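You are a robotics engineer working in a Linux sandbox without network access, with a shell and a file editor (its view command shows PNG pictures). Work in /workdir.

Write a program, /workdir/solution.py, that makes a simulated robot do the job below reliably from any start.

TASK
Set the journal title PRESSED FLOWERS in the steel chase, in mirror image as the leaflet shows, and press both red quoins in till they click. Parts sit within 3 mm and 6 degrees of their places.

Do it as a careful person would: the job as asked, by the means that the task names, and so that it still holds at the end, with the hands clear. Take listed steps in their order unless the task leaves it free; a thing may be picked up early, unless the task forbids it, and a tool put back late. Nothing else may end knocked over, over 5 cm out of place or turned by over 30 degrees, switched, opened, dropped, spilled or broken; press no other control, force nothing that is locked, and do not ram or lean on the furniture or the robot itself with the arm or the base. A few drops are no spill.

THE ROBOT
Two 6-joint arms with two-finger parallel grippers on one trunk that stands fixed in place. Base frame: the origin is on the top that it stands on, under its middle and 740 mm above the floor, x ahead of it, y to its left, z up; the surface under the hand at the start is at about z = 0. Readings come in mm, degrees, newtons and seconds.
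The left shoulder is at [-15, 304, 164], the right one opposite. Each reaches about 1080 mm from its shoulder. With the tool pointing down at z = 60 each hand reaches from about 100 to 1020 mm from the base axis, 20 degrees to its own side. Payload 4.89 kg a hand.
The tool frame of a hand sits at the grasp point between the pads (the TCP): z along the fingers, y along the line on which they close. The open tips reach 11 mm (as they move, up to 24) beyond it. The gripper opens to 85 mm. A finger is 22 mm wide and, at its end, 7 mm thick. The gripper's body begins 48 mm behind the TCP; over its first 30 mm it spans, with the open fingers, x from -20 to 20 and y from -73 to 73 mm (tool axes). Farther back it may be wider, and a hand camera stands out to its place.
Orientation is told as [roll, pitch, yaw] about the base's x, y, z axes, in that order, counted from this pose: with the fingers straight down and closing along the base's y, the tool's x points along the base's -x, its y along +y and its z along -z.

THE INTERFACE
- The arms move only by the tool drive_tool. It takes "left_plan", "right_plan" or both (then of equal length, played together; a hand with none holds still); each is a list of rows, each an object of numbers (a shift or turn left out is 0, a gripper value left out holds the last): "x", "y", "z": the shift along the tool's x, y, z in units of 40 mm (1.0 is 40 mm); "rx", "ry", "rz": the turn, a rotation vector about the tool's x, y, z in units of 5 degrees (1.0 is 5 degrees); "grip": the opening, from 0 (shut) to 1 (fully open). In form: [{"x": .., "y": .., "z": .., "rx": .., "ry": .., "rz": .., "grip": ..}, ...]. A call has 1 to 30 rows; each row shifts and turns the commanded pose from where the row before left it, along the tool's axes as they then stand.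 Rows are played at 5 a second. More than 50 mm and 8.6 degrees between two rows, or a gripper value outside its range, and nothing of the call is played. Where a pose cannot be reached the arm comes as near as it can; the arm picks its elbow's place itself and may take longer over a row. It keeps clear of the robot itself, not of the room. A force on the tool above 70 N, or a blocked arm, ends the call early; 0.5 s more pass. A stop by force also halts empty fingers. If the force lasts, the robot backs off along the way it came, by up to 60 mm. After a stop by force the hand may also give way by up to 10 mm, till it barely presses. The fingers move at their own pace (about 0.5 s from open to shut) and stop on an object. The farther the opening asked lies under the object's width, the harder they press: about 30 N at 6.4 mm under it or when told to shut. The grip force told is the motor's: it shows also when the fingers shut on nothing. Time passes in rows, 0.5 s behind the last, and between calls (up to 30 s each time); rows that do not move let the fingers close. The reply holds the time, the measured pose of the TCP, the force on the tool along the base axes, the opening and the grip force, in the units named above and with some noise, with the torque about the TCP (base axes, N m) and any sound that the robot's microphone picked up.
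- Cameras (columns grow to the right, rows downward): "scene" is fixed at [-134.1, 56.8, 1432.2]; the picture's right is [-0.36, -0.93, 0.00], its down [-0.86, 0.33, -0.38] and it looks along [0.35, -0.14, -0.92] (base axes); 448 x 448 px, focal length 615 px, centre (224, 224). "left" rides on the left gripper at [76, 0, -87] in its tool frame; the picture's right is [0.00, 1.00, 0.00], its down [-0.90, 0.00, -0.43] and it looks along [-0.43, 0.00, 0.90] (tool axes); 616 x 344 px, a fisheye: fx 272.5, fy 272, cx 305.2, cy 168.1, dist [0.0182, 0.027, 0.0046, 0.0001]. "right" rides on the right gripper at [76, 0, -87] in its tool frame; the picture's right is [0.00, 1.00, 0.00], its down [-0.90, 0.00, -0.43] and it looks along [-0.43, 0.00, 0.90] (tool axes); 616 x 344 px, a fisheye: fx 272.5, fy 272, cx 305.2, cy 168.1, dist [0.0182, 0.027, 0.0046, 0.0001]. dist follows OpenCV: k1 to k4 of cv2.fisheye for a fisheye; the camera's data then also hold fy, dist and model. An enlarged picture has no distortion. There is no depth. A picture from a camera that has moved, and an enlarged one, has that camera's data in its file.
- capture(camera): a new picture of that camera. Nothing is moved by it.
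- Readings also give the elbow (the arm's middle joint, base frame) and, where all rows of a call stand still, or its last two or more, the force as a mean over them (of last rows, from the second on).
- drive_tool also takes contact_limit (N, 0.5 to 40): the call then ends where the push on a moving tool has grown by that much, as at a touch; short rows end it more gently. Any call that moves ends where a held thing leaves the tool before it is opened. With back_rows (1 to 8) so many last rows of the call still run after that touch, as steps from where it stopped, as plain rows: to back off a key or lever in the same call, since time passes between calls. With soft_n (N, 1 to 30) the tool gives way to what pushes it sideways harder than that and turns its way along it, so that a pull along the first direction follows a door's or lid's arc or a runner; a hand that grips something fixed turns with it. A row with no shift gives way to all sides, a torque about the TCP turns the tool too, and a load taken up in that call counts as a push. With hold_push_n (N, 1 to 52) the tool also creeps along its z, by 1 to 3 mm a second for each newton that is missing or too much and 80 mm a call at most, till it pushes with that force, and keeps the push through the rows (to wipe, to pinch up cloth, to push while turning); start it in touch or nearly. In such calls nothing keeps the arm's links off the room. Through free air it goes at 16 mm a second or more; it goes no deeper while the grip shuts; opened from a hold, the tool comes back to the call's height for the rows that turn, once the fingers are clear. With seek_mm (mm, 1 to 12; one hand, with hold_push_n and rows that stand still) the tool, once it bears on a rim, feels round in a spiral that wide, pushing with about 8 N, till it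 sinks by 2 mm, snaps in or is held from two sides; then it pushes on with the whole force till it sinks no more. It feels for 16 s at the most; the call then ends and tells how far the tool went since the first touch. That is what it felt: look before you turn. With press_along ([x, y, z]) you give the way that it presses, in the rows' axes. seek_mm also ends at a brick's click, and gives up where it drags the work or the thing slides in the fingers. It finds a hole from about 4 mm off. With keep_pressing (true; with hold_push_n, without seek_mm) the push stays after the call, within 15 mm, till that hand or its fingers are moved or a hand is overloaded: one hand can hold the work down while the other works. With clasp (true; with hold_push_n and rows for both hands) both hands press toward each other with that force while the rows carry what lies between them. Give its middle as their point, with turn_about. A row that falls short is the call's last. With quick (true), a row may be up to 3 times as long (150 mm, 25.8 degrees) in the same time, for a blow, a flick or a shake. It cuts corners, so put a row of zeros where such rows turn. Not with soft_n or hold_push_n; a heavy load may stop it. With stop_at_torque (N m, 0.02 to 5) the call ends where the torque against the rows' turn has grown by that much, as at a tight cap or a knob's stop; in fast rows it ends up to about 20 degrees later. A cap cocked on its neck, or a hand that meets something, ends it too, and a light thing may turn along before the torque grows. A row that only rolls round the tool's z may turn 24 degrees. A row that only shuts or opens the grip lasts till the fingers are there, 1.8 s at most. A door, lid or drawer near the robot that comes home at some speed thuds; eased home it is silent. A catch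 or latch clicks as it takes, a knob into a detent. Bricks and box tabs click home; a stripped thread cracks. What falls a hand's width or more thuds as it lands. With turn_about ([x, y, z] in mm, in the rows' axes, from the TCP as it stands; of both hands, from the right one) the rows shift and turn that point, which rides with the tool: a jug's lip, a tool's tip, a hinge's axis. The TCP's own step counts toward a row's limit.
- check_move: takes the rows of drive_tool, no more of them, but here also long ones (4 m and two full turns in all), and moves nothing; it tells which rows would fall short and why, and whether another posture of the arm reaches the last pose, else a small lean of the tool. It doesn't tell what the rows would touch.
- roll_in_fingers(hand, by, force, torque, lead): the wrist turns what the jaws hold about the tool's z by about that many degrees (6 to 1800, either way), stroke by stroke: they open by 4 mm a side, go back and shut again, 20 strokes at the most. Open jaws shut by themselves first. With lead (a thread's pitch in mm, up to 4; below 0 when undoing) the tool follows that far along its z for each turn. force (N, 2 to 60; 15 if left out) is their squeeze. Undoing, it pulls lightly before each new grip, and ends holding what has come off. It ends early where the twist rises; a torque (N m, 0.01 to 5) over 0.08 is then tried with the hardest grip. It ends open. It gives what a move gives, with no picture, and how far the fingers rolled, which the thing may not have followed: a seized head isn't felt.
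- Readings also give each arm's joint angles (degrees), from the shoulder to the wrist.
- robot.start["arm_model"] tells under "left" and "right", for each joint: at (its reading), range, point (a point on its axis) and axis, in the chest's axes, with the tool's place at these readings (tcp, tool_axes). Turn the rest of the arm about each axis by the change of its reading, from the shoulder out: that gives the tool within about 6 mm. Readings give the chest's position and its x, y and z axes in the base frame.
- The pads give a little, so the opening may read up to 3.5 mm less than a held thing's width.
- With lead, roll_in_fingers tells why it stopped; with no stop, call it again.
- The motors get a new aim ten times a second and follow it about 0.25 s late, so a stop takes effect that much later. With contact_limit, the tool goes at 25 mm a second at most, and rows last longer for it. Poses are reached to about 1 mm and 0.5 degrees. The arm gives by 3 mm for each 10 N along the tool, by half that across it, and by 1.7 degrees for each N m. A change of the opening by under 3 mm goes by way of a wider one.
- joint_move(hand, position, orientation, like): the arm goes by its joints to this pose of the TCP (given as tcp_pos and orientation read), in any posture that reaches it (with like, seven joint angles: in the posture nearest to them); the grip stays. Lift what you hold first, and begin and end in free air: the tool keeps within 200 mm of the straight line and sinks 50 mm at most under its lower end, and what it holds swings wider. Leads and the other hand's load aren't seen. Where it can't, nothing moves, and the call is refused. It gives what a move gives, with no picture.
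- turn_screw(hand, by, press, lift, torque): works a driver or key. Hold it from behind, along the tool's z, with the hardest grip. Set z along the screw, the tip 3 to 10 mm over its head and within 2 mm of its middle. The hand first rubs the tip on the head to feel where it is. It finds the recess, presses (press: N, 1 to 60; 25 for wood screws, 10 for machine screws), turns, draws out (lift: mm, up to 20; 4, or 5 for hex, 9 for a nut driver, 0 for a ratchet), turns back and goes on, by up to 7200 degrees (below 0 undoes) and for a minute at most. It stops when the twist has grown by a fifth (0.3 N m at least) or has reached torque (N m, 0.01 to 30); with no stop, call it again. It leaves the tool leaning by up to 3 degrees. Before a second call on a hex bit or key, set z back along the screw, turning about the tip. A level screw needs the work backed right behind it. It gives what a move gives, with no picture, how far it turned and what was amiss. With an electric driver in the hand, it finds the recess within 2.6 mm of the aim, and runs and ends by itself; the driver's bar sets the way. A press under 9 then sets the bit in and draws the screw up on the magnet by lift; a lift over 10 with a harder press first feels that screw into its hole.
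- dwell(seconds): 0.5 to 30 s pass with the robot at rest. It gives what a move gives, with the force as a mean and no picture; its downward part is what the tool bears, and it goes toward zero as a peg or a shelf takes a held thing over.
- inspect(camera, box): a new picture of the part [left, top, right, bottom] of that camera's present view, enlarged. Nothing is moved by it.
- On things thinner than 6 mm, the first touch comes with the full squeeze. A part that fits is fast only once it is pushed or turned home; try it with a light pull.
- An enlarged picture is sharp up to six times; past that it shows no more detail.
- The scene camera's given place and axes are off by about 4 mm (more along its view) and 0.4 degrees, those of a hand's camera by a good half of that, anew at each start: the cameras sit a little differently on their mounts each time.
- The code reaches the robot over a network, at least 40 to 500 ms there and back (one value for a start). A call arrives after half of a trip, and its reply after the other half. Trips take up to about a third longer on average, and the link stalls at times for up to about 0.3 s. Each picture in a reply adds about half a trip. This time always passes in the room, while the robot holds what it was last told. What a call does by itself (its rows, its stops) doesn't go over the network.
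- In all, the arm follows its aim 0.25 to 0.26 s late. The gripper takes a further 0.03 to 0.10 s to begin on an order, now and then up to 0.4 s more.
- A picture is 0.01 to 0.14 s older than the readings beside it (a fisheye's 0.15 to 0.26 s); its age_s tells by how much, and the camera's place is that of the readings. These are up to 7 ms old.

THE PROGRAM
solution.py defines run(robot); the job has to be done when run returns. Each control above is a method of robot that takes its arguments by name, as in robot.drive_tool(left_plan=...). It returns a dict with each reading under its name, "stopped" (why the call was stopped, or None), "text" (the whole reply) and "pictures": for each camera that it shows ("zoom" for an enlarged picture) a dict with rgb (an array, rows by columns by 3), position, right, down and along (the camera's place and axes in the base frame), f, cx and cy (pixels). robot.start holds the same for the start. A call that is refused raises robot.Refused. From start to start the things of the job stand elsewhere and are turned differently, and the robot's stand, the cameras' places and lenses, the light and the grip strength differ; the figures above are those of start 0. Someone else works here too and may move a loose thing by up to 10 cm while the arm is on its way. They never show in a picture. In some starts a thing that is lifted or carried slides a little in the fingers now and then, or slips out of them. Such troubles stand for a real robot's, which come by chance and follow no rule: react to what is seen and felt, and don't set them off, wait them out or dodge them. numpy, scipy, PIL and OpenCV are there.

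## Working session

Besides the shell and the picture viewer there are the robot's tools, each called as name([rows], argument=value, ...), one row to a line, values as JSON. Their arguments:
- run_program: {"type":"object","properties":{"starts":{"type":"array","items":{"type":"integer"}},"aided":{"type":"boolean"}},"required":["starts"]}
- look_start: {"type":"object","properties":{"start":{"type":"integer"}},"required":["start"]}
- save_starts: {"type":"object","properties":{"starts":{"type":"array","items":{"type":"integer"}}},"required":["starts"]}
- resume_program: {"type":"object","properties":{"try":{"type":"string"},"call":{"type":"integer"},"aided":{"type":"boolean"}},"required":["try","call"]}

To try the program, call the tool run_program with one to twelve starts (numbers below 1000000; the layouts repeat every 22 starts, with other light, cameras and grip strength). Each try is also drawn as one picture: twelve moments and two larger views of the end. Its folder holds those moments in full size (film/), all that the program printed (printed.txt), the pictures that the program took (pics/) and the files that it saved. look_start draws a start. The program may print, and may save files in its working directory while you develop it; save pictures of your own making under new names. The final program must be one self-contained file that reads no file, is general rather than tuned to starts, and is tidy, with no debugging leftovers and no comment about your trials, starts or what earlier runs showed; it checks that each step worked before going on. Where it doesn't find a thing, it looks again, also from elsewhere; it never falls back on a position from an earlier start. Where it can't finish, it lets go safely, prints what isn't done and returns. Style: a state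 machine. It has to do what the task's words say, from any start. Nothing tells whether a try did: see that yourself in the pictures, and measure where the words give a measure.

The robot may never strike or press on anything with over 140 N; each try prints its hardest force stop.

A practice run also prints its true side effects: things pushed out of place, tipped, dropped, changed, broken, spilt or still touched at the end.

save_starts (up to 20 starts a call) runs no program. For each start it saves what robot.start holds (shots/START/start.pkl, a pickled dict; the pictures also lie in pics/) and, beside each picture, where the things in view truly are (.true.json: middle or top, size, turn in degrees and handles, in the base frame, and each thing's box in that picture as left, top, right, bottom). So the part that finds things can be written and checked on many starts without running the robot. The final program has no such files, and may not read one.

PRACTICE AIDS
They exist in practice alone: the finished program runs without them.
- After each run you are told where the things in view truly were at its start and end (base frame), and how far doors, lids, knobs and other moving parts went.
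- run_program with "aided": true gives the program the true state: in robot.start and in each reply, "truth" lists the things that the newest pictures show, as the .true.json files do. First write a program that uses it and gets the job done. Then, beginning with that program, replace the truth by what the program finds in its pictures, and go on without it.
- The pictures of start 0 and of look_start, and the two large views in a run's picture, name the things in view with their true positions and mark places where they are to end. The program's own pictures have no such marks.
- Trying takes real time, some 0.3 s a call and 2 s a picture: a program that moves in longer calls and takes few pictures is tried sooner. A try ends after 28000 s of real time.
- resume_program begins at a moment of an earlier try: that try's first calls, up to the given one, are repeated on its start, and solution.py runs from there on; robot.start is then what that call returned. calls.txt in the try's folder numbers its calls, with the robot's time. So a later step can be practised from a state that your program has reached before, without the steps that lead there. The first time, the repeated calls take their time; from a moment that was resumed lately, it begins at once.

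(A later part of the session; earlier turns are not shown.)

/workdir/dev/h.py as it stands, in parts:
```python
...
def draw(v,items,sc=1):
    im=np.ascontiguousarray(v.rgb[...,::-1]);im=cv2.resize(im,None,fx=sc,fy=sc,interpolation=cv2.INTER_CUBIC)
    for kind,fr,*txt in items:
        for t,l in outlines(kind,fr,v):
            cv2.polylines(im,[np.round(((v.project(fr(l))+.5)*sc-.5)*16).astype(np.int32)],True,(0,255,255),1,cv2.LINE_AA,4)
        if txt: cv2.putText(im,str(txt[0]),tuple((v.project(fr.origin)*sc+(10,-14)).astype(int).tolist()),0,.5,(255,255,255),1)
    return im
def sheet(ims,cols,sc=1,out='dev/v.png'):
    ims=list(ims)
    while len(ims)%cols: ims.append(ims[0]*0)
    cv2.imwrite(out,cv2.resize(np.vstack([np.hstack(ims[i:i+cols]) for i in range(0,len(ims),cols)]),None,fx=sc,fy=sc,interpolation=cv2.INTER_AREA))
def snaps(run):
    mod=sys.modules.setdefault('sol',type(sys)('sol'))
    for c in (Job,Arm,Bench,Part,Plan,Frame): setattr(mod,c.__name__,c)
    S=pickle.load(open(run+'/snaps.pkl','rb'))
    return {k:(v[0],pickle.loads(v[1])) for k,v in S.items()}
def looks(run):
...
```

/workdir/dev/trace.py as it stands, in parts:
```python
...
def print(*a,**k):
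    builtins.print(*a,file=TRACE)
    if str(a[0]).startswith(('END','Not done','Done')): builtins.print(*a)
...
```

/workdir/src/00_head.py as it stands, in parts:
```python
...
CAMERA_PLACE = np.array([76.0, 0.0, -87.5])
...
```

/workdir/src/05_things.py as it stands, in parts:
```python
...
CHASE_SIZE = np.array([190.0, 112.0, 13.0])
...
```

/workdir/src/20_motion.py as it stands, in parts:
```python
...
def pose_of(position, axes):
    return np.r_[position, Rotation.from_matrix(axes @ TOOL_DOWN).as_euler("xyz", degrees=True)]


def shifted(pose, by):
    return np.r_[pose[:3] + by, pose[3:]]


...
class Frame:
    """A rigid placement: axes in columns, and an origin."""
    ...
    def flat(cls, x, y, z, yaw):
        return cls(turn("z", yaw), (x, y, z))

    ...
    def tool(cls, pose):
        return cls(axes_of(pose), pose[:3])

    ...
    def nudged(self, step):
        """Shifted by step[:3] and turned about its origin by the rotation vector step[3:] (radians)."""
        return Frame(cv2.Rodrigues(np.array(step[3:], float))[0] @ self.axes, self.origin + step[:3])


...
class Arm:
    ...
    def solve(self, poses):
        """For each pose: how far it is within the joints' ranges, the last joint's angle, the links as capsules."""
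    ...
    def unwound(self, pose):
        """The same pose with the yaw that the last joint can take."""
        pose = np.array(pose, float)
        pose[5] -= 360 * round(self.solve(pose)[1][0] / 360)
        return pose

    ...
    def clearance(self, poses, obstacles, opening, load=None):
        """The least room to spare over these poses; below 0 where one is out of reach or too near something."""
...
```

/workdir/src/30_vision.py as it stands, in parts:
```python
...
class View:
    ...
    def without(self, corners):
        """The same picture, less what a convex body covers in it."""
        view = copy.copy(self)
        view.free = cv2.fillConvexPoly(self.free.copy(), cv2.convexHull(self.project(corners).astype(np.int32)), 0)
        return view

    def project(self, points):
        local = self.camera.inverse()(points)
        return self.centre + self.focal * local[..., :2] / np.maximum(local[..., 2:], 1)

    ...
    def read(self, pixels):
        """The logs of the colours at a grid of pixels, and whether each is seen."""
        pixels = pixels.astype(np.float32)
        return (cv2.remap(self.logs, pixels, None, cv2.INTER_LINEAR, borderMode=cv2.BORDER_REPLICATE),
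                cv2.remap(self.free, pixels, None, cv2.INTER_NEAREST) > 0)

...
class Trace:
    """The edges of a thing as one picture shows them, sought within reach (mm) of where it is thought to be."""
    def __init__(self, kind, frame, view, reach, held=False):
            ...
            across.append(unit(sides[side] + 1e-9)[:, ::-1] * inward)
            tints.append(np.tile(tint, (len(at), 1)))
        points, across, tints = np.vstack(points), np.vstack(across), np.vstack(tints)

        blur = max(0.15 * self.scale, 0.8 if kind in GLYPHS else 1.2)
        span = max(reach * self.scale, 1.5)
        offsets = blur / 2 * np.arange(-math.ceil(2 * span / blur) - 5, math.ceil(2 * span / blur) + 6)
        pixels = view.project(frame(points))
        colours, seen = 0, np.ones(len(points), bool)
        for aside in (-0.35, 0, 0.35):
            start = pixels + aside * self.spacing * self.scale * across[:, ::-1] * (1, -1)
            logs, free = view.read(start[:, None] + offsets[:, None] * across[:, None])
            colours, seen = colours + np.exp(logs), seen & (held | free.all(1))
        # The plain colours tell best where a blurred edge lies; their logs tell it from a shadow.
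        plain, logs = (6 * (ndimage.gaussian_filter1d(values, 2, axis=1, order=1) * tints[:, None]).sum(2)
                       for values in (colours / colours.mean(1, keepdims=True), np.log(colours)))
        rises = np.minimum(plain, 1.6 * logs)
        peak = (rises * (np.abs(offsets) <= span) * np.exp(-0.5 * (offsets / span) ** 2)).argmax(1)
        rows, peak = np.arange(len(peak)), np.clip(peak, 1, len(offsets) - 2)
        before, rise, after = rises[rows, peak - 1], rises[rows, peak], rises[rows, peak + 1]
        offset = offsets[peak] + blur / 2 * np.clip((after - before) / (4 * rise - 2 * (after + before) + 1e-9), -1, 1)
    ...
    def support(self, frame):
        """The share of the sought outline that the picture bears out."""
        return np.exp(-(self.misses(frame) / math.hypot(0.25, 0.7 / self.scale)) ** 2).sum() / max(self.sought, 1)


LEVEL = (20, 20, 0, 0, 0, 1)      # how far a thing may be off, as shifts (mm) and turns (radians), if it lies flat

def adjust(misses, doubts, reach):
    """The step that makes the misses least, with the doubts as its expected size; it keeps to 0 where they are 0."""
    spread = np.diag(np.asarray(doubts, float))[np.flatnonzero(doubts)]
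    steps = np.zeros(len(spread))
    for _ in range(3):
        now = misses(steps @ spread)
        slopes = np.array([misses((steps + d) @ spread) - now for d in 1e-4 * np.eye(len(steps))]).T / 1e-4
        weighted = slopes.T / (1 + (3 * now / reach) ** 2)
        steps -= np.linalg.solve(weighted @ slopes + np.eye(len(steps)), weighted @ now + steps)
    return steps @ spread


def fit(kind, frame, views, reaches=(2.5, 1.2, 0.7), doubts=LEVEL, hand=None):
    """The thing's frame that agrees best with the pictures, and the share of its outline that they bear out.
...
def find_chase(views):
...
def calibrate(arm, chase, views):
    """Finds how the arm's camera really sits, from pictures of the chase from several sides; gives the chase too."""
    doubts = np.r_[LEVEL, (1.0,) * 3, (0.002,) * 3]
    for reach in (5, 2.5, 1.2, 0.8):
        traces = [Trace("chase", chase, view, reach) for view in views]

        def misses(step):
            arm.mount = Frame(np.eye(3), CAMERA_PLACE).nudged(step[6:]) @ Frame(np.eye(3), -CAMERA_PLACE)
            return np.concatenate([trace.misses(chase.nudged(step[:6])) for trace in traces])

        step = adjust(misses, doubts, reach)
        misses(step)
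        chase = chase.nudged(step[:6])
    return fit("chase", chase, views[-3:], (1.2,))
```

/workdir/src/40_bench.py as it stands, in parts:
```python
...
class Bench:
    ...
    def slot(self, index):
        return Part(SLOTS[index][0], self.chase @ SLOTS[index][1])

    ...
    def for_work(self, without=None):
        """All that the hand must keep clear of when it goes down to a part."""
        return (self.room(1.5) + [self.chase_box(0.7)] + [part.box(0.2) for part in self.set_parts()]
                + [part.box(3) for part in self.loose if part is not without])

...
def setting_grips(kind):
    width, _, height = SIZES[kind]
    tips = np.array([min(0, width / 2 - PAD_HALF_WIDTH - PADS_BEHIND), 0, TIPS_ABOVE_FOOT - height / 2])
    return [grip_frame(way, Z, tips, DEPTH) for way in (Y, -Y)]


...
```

View /workdir/dev/v.png

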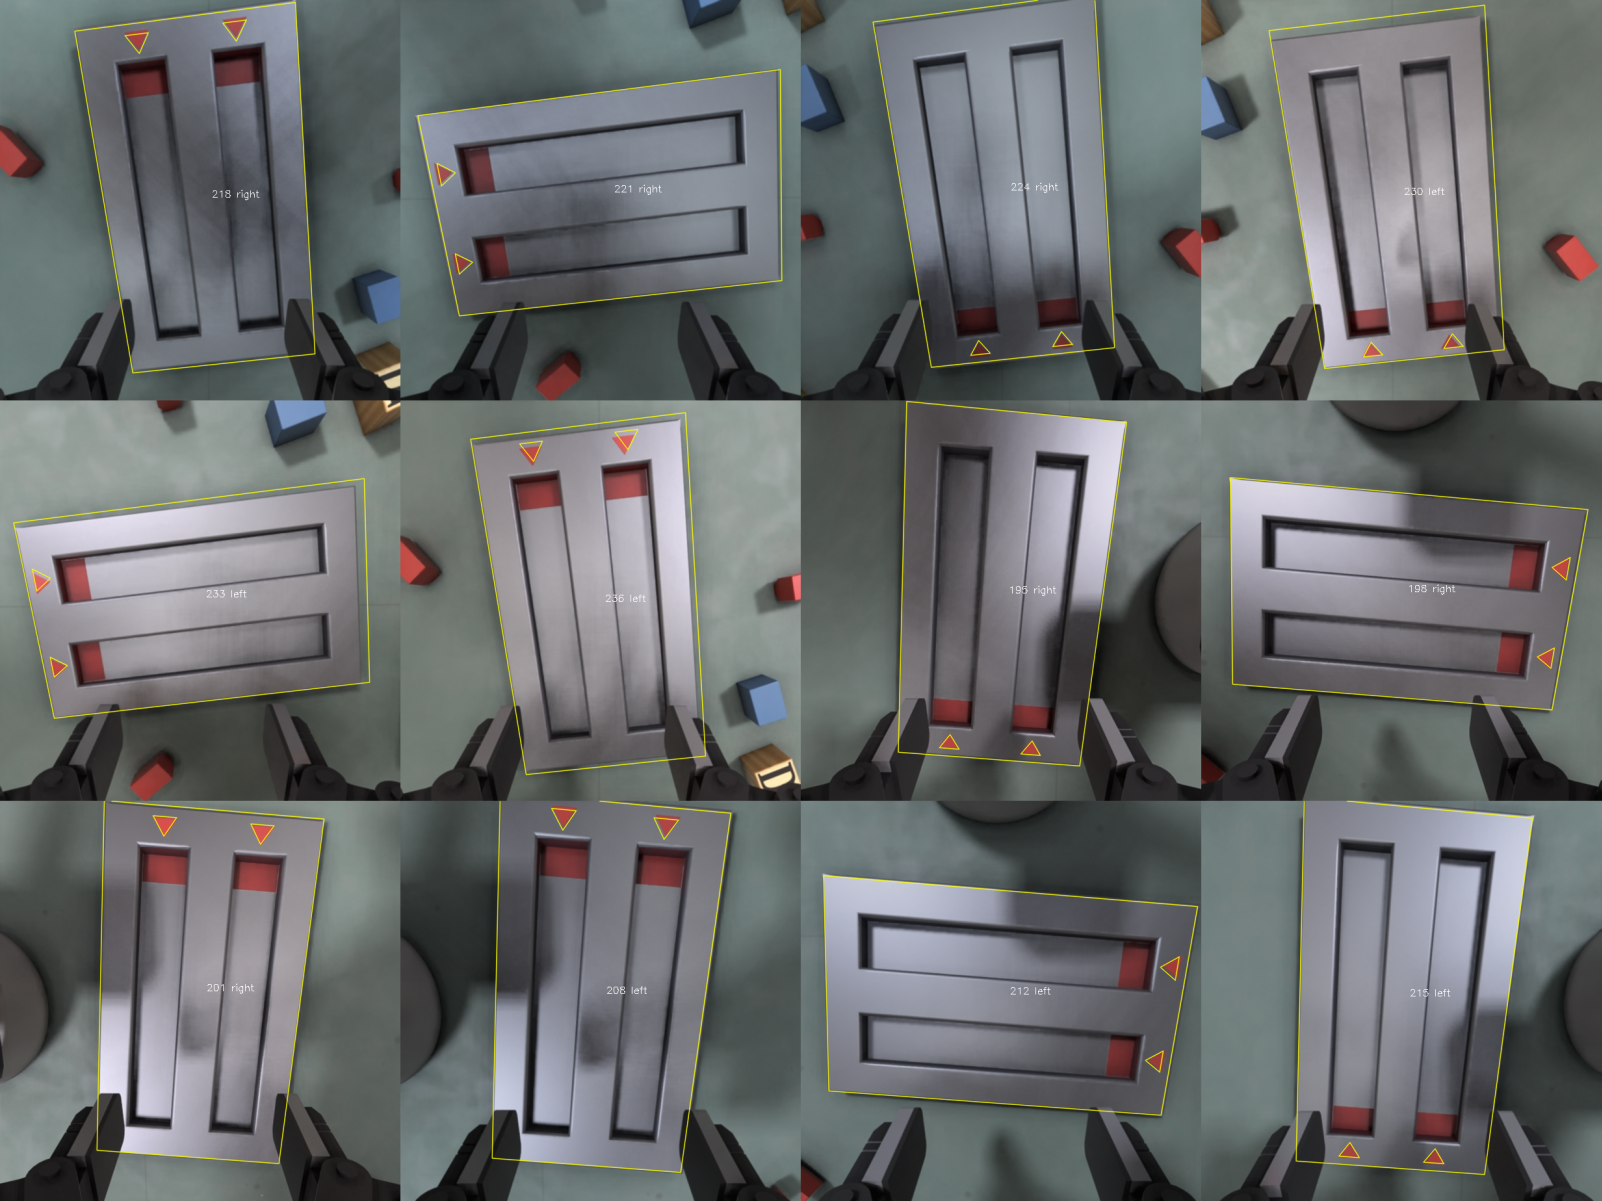

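```bash
cd /workdir && cat > dev/ed.py <<'E'
def sub(f,a,b,n=1):
    f='/workdir/'+f;s=open(f).read();assert s.count(a)>=1,(f,a);assert n==0 or s.count(a)==n,(f,a,s.count(a));open(f,'w').write(s.replace(a,b))
def between(f,a,b,new):
    f='/workdir/'+f;s=open(f).read();i=s.index(a);j=s.index(b,i) if b else len(s);open(f,'w').write(s[:i]+new+s[j:])
E
python3 - <<'E'
exec(open('/workdir/dev/ed.py').read())
f='src/30_vision.py'
sub(f,"def adjust(misses, doubts, reach):","def adjust(misses, doubts, reach, start=None):")
sub(f,"    steps = np.zeros(len(spread))\n","    steps = np.zeros(len(spread)) if start is None else start @ np.linalg.pinv(spread)\n")
between(f,"    doubts = np.r_[LEVEL, (1.0,) * 3",None,'''    doubts, step = np.r_[LEVEL, (1.5,) * 3, (0.003,) * 3], np.zeros(12)

    def placed(step):
        arm.mount = Frame(np.eye(3), CAMERA_PLACE).nudged(step[6:]) @ Frame(np.eye(3), -CAMERA_PLACE)
        return chase.nudged(step[:6])

    def misses(step):
        frame = placed(step)
        return np.concatenate([trace.misses(frame) for trace in traces])

    for reach in (8, 5, 2.5, 1.2, 0.8):
        traces = [Trace("chase", placed(step), view, reach) for view in views]
        step = adjust(misses, doubts, reach, step)
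    return fit("chase", placed(step), views[-3:], (1.2,))
''')
E
cat > dev/t10.py <<'E'
exec(open('dev/h.py').read())
import re
from multiprocessing import Pool
def go(run):
    L=looks(run);S=snaps(run);ks=sorted(S);k=[k for k in ks if S[k][0]=='calibrate'][-1];ch=S[k][1].bench.chase
    k0=max(q for q in ks if q<k)
    V=[v for v in L if v.n>k0 and v.state in('survey','calibrate')];out=run
    for name in ('right','left'):
        W=[v for v in V if v.arm.name==name];arm=W[0].arm;old=arm.mount
        so=fit('chase',ch,W[-3:],(2.5,1.2))[1]
        c,s=calibrate(arm,ch,W)
        d=lambda m:np.r_[m(CAMERA_PLACE)-CAMERA_PLACE,Rotation.from_matrix(m.axes).as_rotvec(degrees=True)]
        out+=f'\n  {name} old {d(old)} {so:.2f} new {d(arm.mount)} {s:.2f} chase {c.origin[:2]} {c.yaw:.2f}'
    return out
runs=[r for r in sorted(glob.glob('runs/023_*')) if glob.glob(r+'/looks.pkl')]
print(*Pool(4).map(go,runs),sep='\n')
E
nproc; OMP_NUM_THREADS=1 timeout 550 python3 dev/t10.py
```

```text
2
runs/023_start1
  right old [-2.17  1.12  0.02 -0.02  0.01 -0.12] 0.83 new [-2.04  0.79  0.04 -0.1  -0.03 -0.24] 0.86 chase [265.25 -41.15] -6.64
  left old [ 0.79  1.34 -1.58 -0.11 -0.09 -0.07] 0.83 new [ 0.9   1.35 -1.6  -0.12 -0.12 -0.06] 0.84 chase [265.75 -41.2 ] -6.79
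runs/023_start10
  right old [-1.43  0.76  3.4  -0.1  -0.15  0.22] 0.87 new [-1.47  0.72  3.46 -0.12 -0.15  0.24] 0.88 chase [259.47  45.42] -90.85
  left old [-3.76  1.    4.78 -0.15 -0.17 -0.05] 0.86 new [-3.77  0.83  4.89 -0.19 -0.19 -0.1 ] 0.87 chase [259.62  45.68] -90.84
runs/023_start11
  right old [ 0.14 -1.09  0.18  0.07 -0.23 -0.05] 0.90 new [ 0.26 -1.16  0.2   0.06 -0.26 -0.07] 0.89 chase [299.23  10.36] -89.98
  left old [ 0.37 -1.49 -1.97  0.03 -0.18  0.12] 0.80 new [ 0.44 -1.57 -2.06  0.02 -0.21  0.15] 0.80 chase [299.32   9.94] -89.97
runs/023_start13
  right old [-0.9  -1.58  1.25  0.11 -0.23  0.19] 0.87 new [-0.83 -1.54  1.23  0.12 -0.25  0.22] 0.86 chase [301.69 -89.39] 96.43
  left old [ 2.64  1.94 -4.52 -0.2   0.14 -0.05] 0.35 new [ 5.6   2.6  -8.66 -0.37  0.05 -0.13] 0.89 chase [301.91 -88.89] 96.43
runs/023_start14
  right old [-0.01 -1.09 -1.51 -0.05 -0.1   0.08] 0.87 new [ 0.06 -1.18 -1.52 -0.07 -0.12  0.08] 0.87 chase [263.83  63.41] -88.97
  left old [ 1.18  0.47 -1.05  0.17  0.1   0.05] 0.87 new [ 1.24  0.72 -1.04  0.22  0.08  0.11] 0.88 chase [263.77  63.  ] -88.99
runs/023_start15
  right old [-0.28 -0.97  4.73  0.02  0.04 -0.09] 0.83 new [-0.21 -1.    4.95  0.04  0.02 -0.13] 0.86 chase [330.08  77.11] -78.52
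  left old [ 0.17  0.56  1.14  0.06 -0.15 -0.05] 0.89 new [ 0.18  0.59  1.17  0.08 -0.16 -0.07] 0.89 chase [329.64  77.03] -78.53
runs/023_start2
  right old [-3.64  1.61  1.95 -0.05 -0.12 -0.07] 0.84 new [-3.76  1.58  2.04 -0.07 -0.12 -0.1 ] 0.88 chase [336.87  -4.87] 91.03
  left old [-1.93  0.11  1.64 -0.19 -0.19 -0.13] 0.82 new [-2.14 -0.17  1.64 -0.26 -0.15 -0.17] 0.83 chase [336.71  -5.05] 91.07
runs/023_start4
  right old [-0.5   0.12 -0.27  0.06  0.02  0.05] 0.73 new [-2.93  0.16 -0.96  0.22  0.67 -0.48] 0.61 chase [299.51 -89.16] -89.41
  left old [ 1.57  0.17 -1.52 -0.04  0.16 -0.06] 0.87 new [ 0.63  1.19 -1.79  0.27  0.42 -0.12] 0.87 chase [299.47 -89.63] -90.02
runs/023_start5
  right old [-0.95 -1.2   0.41 -0.04 -0.25  0.16] 0.86 new [-0.6  -1.2   0.53 -0.05 -0.35  0.2 ] 0.85 chase [ 194.68 -127.5 ] 101.45
  left old [-1.47  0.1   0.03 -0.08 -0.18  0.03] 0.91 new [-1.35  0.02  0.06 -0.1  -0.22  0.02] 0.91 chase [ 194.59 -127.88] 101.39
runs/023_start6
  right old [-2.23  0.22 -1.38 -0.01 -0.1   0.05] 0.89 new [-2.3  -0.33 -1.43 -0.22 -0.08  0.28] 0.90 chase [141.64   2.65] -94.93
  left old [-2.12 -0.83  6.54 -0.1  -0.18  0.01] 0.30 new [-3.11 -1.49  7.84 -0.17 -0.13  0.01] 0.88 chase [141.53   3.18] -94.64
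runs/023_start9
  right old [ 0.7  -0.21 -3.41  0.13  0.01 -0.06] 0.87 new [ 0.74 -0.24 -3.51  0.13  0.   -0.09] 0.87 chase [327.68 -87.9 ] -179.36
  left old [ 0.43 -1.24 -1.78  0.09  0.08  0.02] 0.72 new [ 0.69 -1.02 -1.91  0.16  0.04  0.07] 0.79 chase [327.42 -87.66] -179.30
```

```bash
cd /workdir && cat > dev/t10.py <<'E'
exec(open('dev/h.py').read())
from multiprocessing import Pool
def cal(arm, chase, views,reaches,doubts,foc=0):
    doubts, step = np.r_[LEVEL, (doubts[0],) * 3, (doubts[1],) * 3,foc], np.zeros(13)
    f0=[v.focal for v in views]
    def placed(step):
        arm.mount = Frame(np.eye(3), CAMERA_PLACE).nudged(step[6:12]) @ Frame(np.eye(3), -CAMERA_PLACE)
        return chase.nudged(step[:6])
    def misses(step):
        frame = placed(step)
        return np.concatenate([trace.misses(frame) for trace in traces])
    for reach in reaches:
        traces = [Trace("chase", placed(step), view, reach) for view in views]
        step = adjust(misses, doubts, reach, step)
    c=placed(step)
    return c,step,[round(float(Trace('chase',c,v,1.2).support(c)),2) for v in views]
def go(run):
    L=looks(run);S=snaps(run);ks=sorted(S);k=[k for k in ks if S[k][0]=='calibrate'][-1];ch=S[k][1].bench.chase
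    k0=max(q for q in ks if q<k)
    V=[v for v in L if v.n>k0 and v.state in('survey','calibrate')];out=run+f' {ch.origin} {ch.yaw:.2f}'
    for name in ('right','left'):
        W=[v for v in V if v.arm.name==name];arm=W[0].arm
        for R in ((8,5,2.5,1.2,0.8),(5,4,2.5,1.5,1.2,0.8)):
            c,s,sup=cal(arm,ch,W,R,(1.5,.003))
            out+=f'\n  {name} {R[0]} {s[6:9]} {np.degrees(s[9:12])} {sup} chase {c.origin[:2]} {c.yaw:.2f}'
    return out
print(*Pool(2).map(go,['runs/023_start%d'%i for i in (4,13,6,10)]),sep='\n')
L=looks('runs/023_start4');S=snaps('runs/023_start4');ch=[s[1].bench.chase for s in S.values() if s[0]=='choose'][0]
sheet([draw(v,[('chase',ch,f'{v.n} {v.arm.name}')]) for v in L if v.state in('survey','calibrate') and v.arm.name=='right'],4,0.65)
E
OMP_NUM_THREADS=1 timeout 550 python3 dev/t10.py
```

```text
runs/023_start4 [300.52 -88.72   0.  ] -90.94
  right 8 [-2.93  0.16 -0.96] [ 0.22  0.67 -0.48] [0.43, 0.05, 0.51, 0.31, 0.01, 0.45, 0.73, 0.63] chase [299.53 -89.15] -89.45
  right 5 [-3.07  0.1  -0.97] [ 0.21  0.72 -0.51] [0.55, 0.03, 0.51, 0.32, 0.03, 0.43, 0.75, 0.65] chase [299.53 -89.11] -89.41
  left 8 [ 0.63  1.19 -1.79] [ 0.27  0.42 -0.12] [0.7, 0.0, 0.0, 0.35, 0.24, 0.86, 0.88, 0.89] chase [299.48 -89.62] -90.02
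  left 5 [ 0.62  1.22 -1.79] [ 0.28  0.42 -0.12] [0.72, 0.0, 0.0, 0.35, 0.25, 0.86, 0.87, 0.88] chase [299.48 -89.62] -90.02
runs/023_start13 [301.61 -89.19   0.  ] 96.34
  right 8 [-0.83 -1.54  1.23] [ 0.12 -0.25  0.22] [0.93, 0.0, 0.78, 0.88, 0.65, 0.88, 0.84, 0.87] chase [301.69 -89.37] 96.42
  right 5 [-0.83 -1.54  1.23] [ 0.12 -0.25  0.22] [0.93, 0.0, 0.78, 0.88, 0.65, 0.88, 0.84, 0.87] chase [301.69 -89.37] 96.42
  left 8 [ 5.6   2.6  -8.66] [-0.37  0.05 -0.13] [0.84, 0.0, 0.0, 0.88, 0.78, 0.92, 0.87, 0.89] chase [301.9  -88.91] 96.42
  left 5 [ 5.6   2.6  -8.66] [-0.37  0.05 -0.13] [0.84, 0.0, 0.0, 0.88, 0.78, 0.92, 0.87, 0.89] chase [301.9  -88.91] 96.42
runs/023_start6 [141.11   2.82   0.  ] -94.46
  right 8 [-2.3  -0.33 -1.43] [-0.22 -0.08  0.28] [0.74, 0.0, 0.0, 0.59, 0.81, 0.86, 0.92, 0.93] chase [141.63   2.64] -94.93
  right 5 [-2.3  -0.32 -1.43] [-0.22 -0.08  0.29] [0.74, 0.0, 0.0, 0.59, 0.81, 0.86, 0.92, 0.93] chase [141.63   2.64] -94.93
  left 8 [-3.11 -1.49  7.84] [-0.17 -0.13  0.01] [0.37, 0.0, 0.0, 0.57, 0.81, 0.85, 0.88, 0.88] chase [141.51   3.14] -94.62
  left 5 [-3.1  -1.49  7.84] [-0.17 -0.13  0.01] [0.36, 0.0, 0.0, 0.58, 0.81, 0.85, 0.88, 0.88] chase [141.51   3.14] -94.62
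runs/023_start10 [256.29  43.96   0.  ] -90.69
  right 8 [-1.47  0.72  3.46] [-0.12 -0.15  0.24] [0.98, 0.0, 0.0, 0.83, 0.97, 0.89, 0.87, 0.87] chase [259.46  45.43] -90.85
  right 5 [-1.47  0.72  3.46] [-0.12 -0.15  0.24] [0.98, 0.0, 0.0, 0.83, 0.97, 0.89, 0.87, 0.87] chase [259.46  45.43] -90.85
  left 8 [-3.77  0.83  4.89] [-0.19 -0.19 -0.1 ] [0.88, 0.0, 0.0, 0.81, 0.81, 0.89, 0.83, 0.9] chase [259.6   45.62] -90.84
  left 5 [-3.77  0.83  4.89] [-0.19 -0.19 -0.1 ] [0.88, 0.0, 0.0, 0.81, 0.81, 0.89, 0.83, 0.9] chase [259.6   45.62] -90.84Traceback (most recent call last):
  File "/workdir/dev/t10.py", line 28, in <module>
    L=looks('runs/023_start4');S=snaps('runs/023_start4');ch=[s[1].bench.chase for s in S.values() if s[0]=='choose'][0]
                                                             ~~~~~~~~~~~~~~~~~~~~~~~~~~~~~~~~~~~~~~~~~~~~~~~~~~~~~~~~^^^
IndexError: list index out of range
```

View /workdir/dev/v.png

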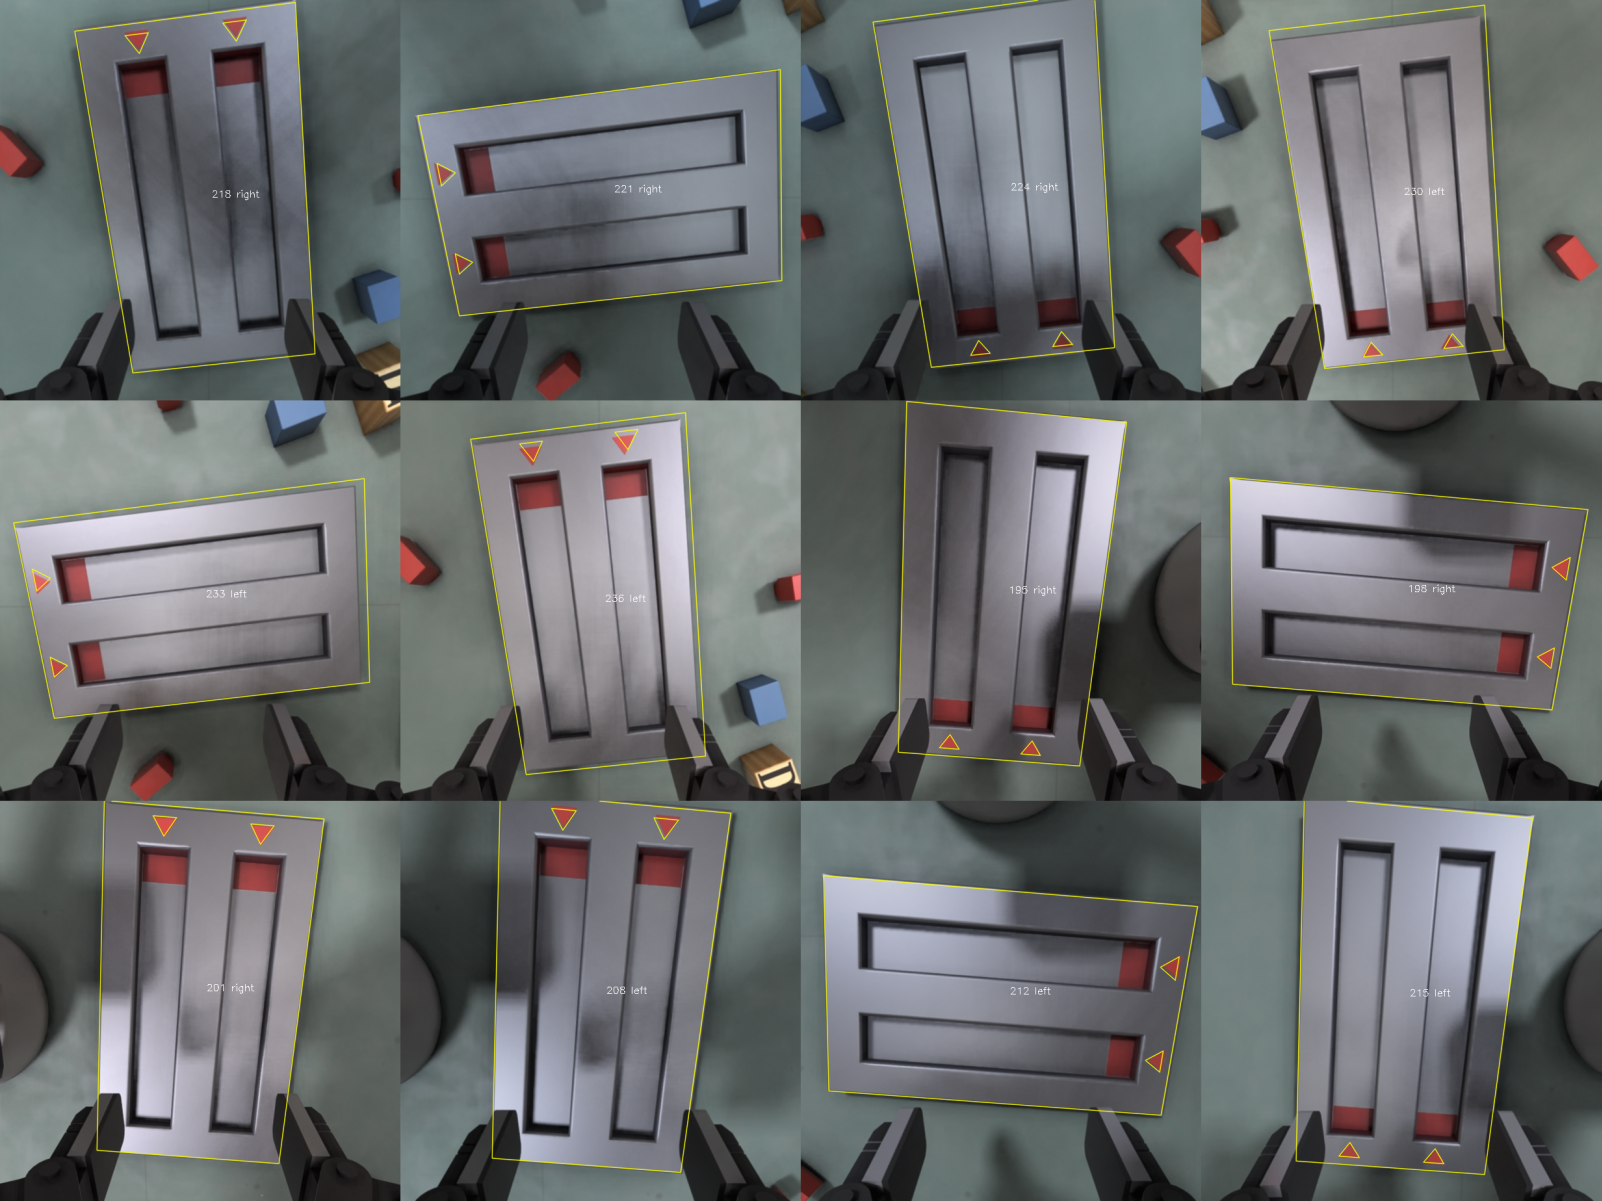

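```bash
cd /workdir && cat > dev/t10.py <<'E'
exec(open('dev/h.py').read())
L=looks('runs/023_start4');S=snaps('runs/023_start4');ch=[s[1].bench.chase for s in S.values() if s[0]=='approach'][0]
sheet([draw(v,[('chase',ch,f'{v.n} {v.arm.name}')]) for v in L if v.state in('survey','calibrate') and v.arm.name=='right'],4,0.65)
E
OMP_NUM_THREADS=1 timeout 550 python3 dev/t10.py; grep -E 'calibrate|survey| aim ' runs/023_start4/trace.txt | cut -c1-150 | head -8
```

```text
[0] #2 34s survey  cpu5
[0] #38 66s calibrate [299.45 -89.57   0.  ] -90.14 bloc narr quoi E wide quoi E D R P S F B S W O E T S R cpu25
[0] #95 150s aim chase s0.87 d[-1.08  0.13  0.  ] 0.15
[1] #119 185s aim chase s0.82 d[0.79 0.09 0.  ] -0.00
[2] #142 214s aim chase s0.81 d[-0.34  0.16  0.  ] -0.02
[3] #166 246s aim chase s0.81 d[-0.02 -0.15  0.  ] -0.05
[4] #193 285s aim chase s0.93 d[ 0.22 -0.39  0.  ] -0.03
[5] #227 340s aim chase s0.91 d[-0.18 -0.66  0.  ] 0.10
```

View /workdir/dev/v.png

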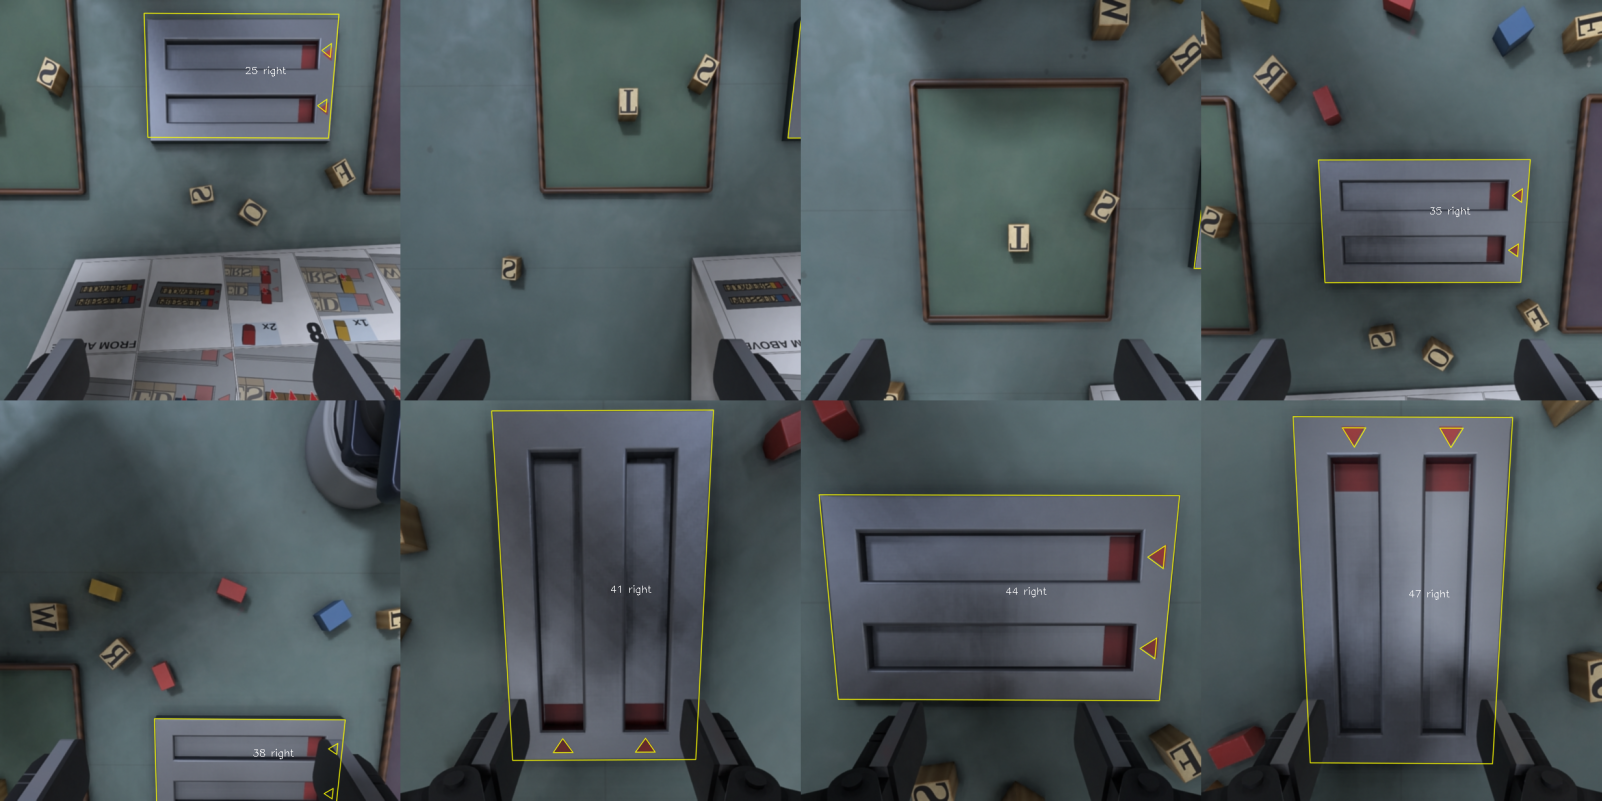

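```bash
cd /workdir && python3 - <<'E'
exec(open('/workdir/dev/ed.py').read())
f='src/30_vision.py'
sub(f,'''        colours, seen = 0, np.ones(len(points), bool)
''','''        colours, seen = 0, np.ones(len(points), bool)
        if kind == "chase":     # where a side shows, its upper and lower edge can't be told apart
            inside = ((view.project(frame(points * (1, 1, 0))) - pixels) * across).sum(1) > -0.3 * self.scale
            seen = inside | (np.abs(points[:, :2]) < CHASE_SIZE[:2] / 2 - 1).all(1)
''')
E
cat > dev/t10.py <<'E'
exec(open('dev/h.py').read())
from multiprocessing import Pool
def go(run):
    L=looks(run);S=snaps(run);ks=sorted(S);k=[k for k in ks if S[k][0]=='calibrate'][-1];ch=S[k][1].bench.chase
    k0=max(q for q in ks if q<k)
    V=[v for v in L if v.n>k0 and v.state in('survey','calibrate')];out=run
    for v in V: v.arm.mount=Frame(np.eye(3),np.zeros(3))
    ch,s=find_chase([v for v in V if v.state=='survey']);out+=f' find {s:.2f}'
    for name in ('right','left'):
        W=[v for v in V if v.arm.name==name];arm=W[0].arm
        c,s=calibrate(arm,ch,W)
        d=lambda m:np.r_[m(CAMERA_PLACE)-CAMERA_PLACE,Rotation.from_matrix(m.axes).as_rotvec(degrees=True)]
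        out+=f'\n  {name} {d(arm.mount)} {s:.2f} chase {c.origin[:2]} {c.yaw:.2f}'
    A=[v for v in L if v.state=='aim'];r=[]
    for v in A:
        w=v.without(v.tool(v.job.plan.load));c,s=fit('chase',v.job.bench.chase,[w],(5,2,1));r.append(s)
    if r: out+=f'\n  aim min {min(r):.2f} mean {np.mean(r):.2f}'
    return out
runs=[r for r in sorted(glob.glob('runs/023_*')) if glob.glob(r+'/looks.pkl')]
print(*Pool(2).map(go,runs),sep='\n')
E
OMP_NUM_THREADS=1 timeout 550 python3 dev/t10.py
```

```text
runs/023_start1 find 0.46
  right [-2.07  0.86  0.05 -0.08 -0.02 -0.23] 0.86 chase [265.25 -41.15] -6.65
  left [ 0.77  1.26 -1.65 -0.16 -0.08 -0.01] 0.84 chase [265.74 -41.2 ] -6.84
  aim min 0.75 mean 0.86
runs/023_start10 find 0.24
  right [-1.38  0.59  3.49 -0.15 -0.17  0.2 ] 0.88 chase [259.47  45.44] -90.82
  left [-3.74  0.81  4.93 -0.2  -0.19 -0.09] 0.87 chase [259.62  45.68] -90.85
  aim min 0.78 mean 0.89
runs/023_start11 find 0.48
  right [ 0.13 -1.12  0.2   0.07 -0.22 -0.04] 0.89 chase [299.23  10.36] -90.02
  left [ 0.28 -1.6  -2.02  0.03 -0.16  0.09] 0.82 chase [299.31   9.93] -89.91
  aim min 0.72 mean 0.87
runs/023_start13 find 0.43
  right [-0.9  -1.5   1.27  0.13 -0.23  0.23] 0.87 chase [301.69 -89.39] 96.42
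  left [ 5.68  3.14 -8.63 -0.22  0.03 -0.14] 0.90 chase [301.91 -88.92] 96.46
runs/023_start14 find 0.45
  right [-0.19 -1.03 -1.57 -0.03 -0.06  0.1 ] 0.87 chase [263.84  63.41] -88.99
  left [ 1.14  0.74 -1.03  0.22  0.11  0.13] 0.88 chase [263.77  63.  ] -89.00
  aim min 0.73 mean 0.83
runs/023_start15 find 0.52
  right [-0.59 -1.03  4.85 -0.01  0.13 -0.02] 0.87 chase [330.09  77.11] -78.64
  left [ 0.14  0.59  1.19  0.07 -0.14 -0.05] 0.90 chase [329.64  77.03] -78.55
  aim min 0.77 mean 0.88
runs/023_start2 find 0.19
  right [-4.06  1.7   2.   -0.07 -0.03  0.04] 0.89 chase [336.88  -4.9 ] 90.89
  left [-1.95  0.29  1.73 -0.16 -0.21 -0.06] 0.84 chase [336.72  -5.07] 90.98
  aim min 0.71 mean 0.86
runs/023_start4 find 0.21
  right [-0.5   0.45 -0.27  0.23 -0.   -0.18] 0.75 chase [299.43 -89.28] -89.69
  left [ 0.88  0.78 -1.74  0.12  0.35 -0.  ] 0.89 chase [299.46 -89.61] -90.16
  aim min 0.83 mean 0.89
runs/023_start5 find 0.64
  right [-0.82 -0.99  0.43  0.04 -0.29  0.1 ] 0.86 chase [ 194.71 -127.5 ] 101.56
  left [-1.54  0.23  0.01 -0.04 -0.17  0.02] 0.91 chase [ 194.59 -127.89] 101.41
  aim min 0.71 mean 0.80
runs/023_start6 find 0.39
  right [-2.38 -0.18 -1.44 -0.19 -0.06  0.31] 0.91 chase [141.64   2.64] -94.95
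  left [-3.15 -1.24  7.85 -0.08 -0.11 -0.04] 0.89 chase [141.53   3.16] -94.57
runs/023_start9 find 0.32
  right [ 0.72 -0.23 -3.49  0.13  0.01 -0.09] 0.87 chase [327.68 -87.9 ] -179.35
  left [ 0.86 -0.89 -1.86  0.18 -0.01  0.14] 0.80 chase [327.43 -87.66] -179.36
  aim min 0.72 mean 0.86
```

```bash
cd /workdir && cat > dev/t10.py <<'E'
exec(open('dev/h.py').read())
S=snaps('runs/023_start5');job=[s[1] for s in S.values() if s[0]=='approach'][0];b=job.bench;b.loose=[]
for a in job.arms: a.stance=a.park
print([a.base for a in job.arms])
for ch in ((199,13,0,126),(141,3,0,-95)):
    b.chase=Frame.flat(*ch)
    for i in (0,1,2,3,7,8,9,12,15,16,17):
        b.filled=i;s=b.slot(i);out=[]
        for arm in job.arms:
            for g in setting_grips(s.kind):
                tool=s.frame@Frame.flat(-3,0,0,0)@g;pose=arm.unwound(pose_of(tool.origin,tool.axes));obs=b.for_work()
                sl=arm.solve(pose)[0][0];own=arm.clearance(pose,[],32)
                each=[arm.clearance(pose,[o],32) for o in obs];k=int(np.argmin(each))
                out.append(f'{arm.name[0]}{pose[5]:5.0f} sl{sl:4.0f} own{own:4.0f} o{k}:{each[k]:4.0f} up{arm.clearance(shifted(pose,38*Z),obs,32):4.0f}')
        print(i,s.frame.origin[:2].round(),' | '.join(out))
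E
python3 dev/t10.py; ls runs/023_start16/film | head -3
```

```text
[array([ 59.9, 420.1, 164. ]), array([  59.9, -419.9,  164. ])]
0 [139.  53.] l -234 sl -13 own -13 o0: -13 up -13 | l  -54 sl  50 own  26 o2:  -8 up   4 | r  126 sl  50 own  26 o2:  -8 up   4 | r  -54 sl  47 own  26 o2:  -8 up   4
1 [149.  39.] l -234 sl -13 own -13 o0: -13 up -13 | l  -54 sl  50 own  35 o2:   2 up  10 | r  126 sl  50 own  35 o2:   2 up  10 | r  -54 sl  49 own  35 o2:   2 up  10
2 [160.  25.] l -234 sl -13 own -13 o0: -13 up -13 | l  -54 sl  50 own  46 o10:   3 up  19 | r  126 sl  50 own  46 o10:   3 up  19 | r  -54 sl  50 own  46 o10:   3 up  19
3 [169.  12.] l -234 sl -13 own -13 o0: -13 up -13 | l  -54 sl  50 own  50 o10:   3 up  27 | r  126 sl  50 own  50 o10:   3 up  27 | r  -54 sl  50 own  50 o10:   3 up  27
7 [209. -44.] l -234 sl -14 own -14 o0: -14 up -14 | l  -54 sl  50 own  50 o10:   3 up  28 | r  126 sl  50 own  50 o10:   3 up  28 | r  -54 sl  50 own  50 o10:   3 up  28
8 [179.  83.] l  126 sl -11 own -11 o0: -11 up -11 | l  -54 sl  50 own  50 o10:   3 up  31 | r  126 sl  50 own  50 o10:   3 up  31 | r  -54 sl  49 own  49 o10:   3 up  31
9 [188.  71.] l  126 sl -11 own -11 o0: -11 up -11 | l  -54 sl  50 own  50 o10:   3 up  28 | r  126 sl  50 own  50 o10:   3 up  28 | r  -54 sl  50 own  50 o10:   3 up  28
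12 [223.  23.] l  126 sl -12 own -12 o0: -12 up -12 | l  -54 sl  50 own  50 o10:   3 up  28 | r  126 sl  50 own  50 o10:   3 up  28 | r  -54 sl  50 own  50 o10:   3 up  28
15 [251. -17.] l  126 sl -12 own -12 o0: -12 up -12 | l  -54 sl  50 own  50 o10:   3 up  28 | r  126 sl  50 own  50 o10:   3 up  28 | r  -54 sl  50 own  50 o10:   3 up  28
16 [219. -57.] l -234 sl -14 own -14 o0: -14 up -14 | l  -54 sl  50 own  50 o10:   3 up  37 | r  126 sl  50 own  50 o10:   3 up  37 | r  -54 sl  50 own  50 o10:   3 up  37
17 [259. -28.] l  126 sl -12 own -12 o0: -12 up -12 | l  -54 sl  50 own  50 o10:   3 up  32 | r  126 sl  50 own  50 o10:   3 up  32 | r  -54 sl  50 own  50 o10:   3 up  32
0 [160. -66.] l  -95 sl  50 own  45 o10:   3 up  14 | l   85 sl  17 own  17 o10:   3 up  14 | r  -95 sl  16 own  16 o10:   3 up  14 | r   85 sl  50 own  45 o10:   3 up  14
1 [162. -49.] l  -95 sl  50 own  41 o10:   3 up  12 | l   85 sl  18 own  18 o10:   3 up  12 | r  -95 sl  14 own  14 o10:   3 up  12 | r   85 sl  50 own  41 o10:   3 up  12
2 [163. -32.] l  -95 sl  50 own  39 o10:   3 up  12 | l   85 sl  19 own  19 o10:   3 up  12 | r  -95 sl  13 own  13 o10:   3 up  12 | r   85 sl  50 own  39 o10:   3 up  12
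3 [164. -16.] l  -95 sl  50 own  39 o10:   3 up  13 | l   85 sl  21 own  21 o10:   3 up  13 | r  -95 sl  12 own  12 o10:   3 up  12 | r   85 sl  50 own  39 o10:   3 up  13
7 [170.  53.] l  -95 sl  50 own  50 o10:   3 up  27 | l   85 sl  27 own  27 o10:   3 up  27 | r  -95 sl   8 own   8 o10:   3 up   8 | r   85 sl  50 own  50 o10:   3 up  27
8 [110. -63.] l  -95 sl  50 own   0 o2: -11 up  -9 | l   85 sl  11 own   0 o2: -11 up  -9 | r  -95 sl   8 own   0 o2: -11 up  -9 | r   85 sl  50 own   0 o2: -11 up  -9
9 [111. -48.] l  -95 sl  50 own  -7 o0:  -7 up  -2 | l   85 sl  12 own  -7 o0:  -7 up  -2 | r  -95 sl   7 own  -7 o0:  -7 up  -2 | r   85 sl  50 own  -7 o0:  -7 up  -2
12 [117.  11.] l  -95 sl  50 own  -7 o0:  -7 up  -1 | l   85 sl  17 own  -7 o0:  -7 up  -1 | r  -95 sl   4 own  -7 o0:  -7 up  -1 | r   85 sl  50 own  -7 o0:  -7 up  -1
15 [121.  60.] l  -95 sl  50 own  25 o10:   3 up  15 | l   85 sl  21 own  21 o10:   3 up  15 | r  -95 sl   2 own   2 o0:   2 up   2 | r   85 sl  50 own  25 o10:   3 up  15
16 [172.  69.] l  -95 sl  50 own  50 o10:   3 up  37 | l   85 sl  29 own  29 o10:   3 up  29 | r  -95 sl   7 own   7 o10:   3 up   7 | r   85 sl  50 own  50 o10:   3 up  37
17 [122.  73.] l  -95 sl  50 own  36 o10:   3 up  28 | l   85 sl  23 own  23 o10:   3 up  23 | r  -95 sl   1 own   1 o0:   1 up   1 | r   85 sl  50 own  25 o10:   3 up  28
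00_0s.png
01_29s.png
02_54s.png
```

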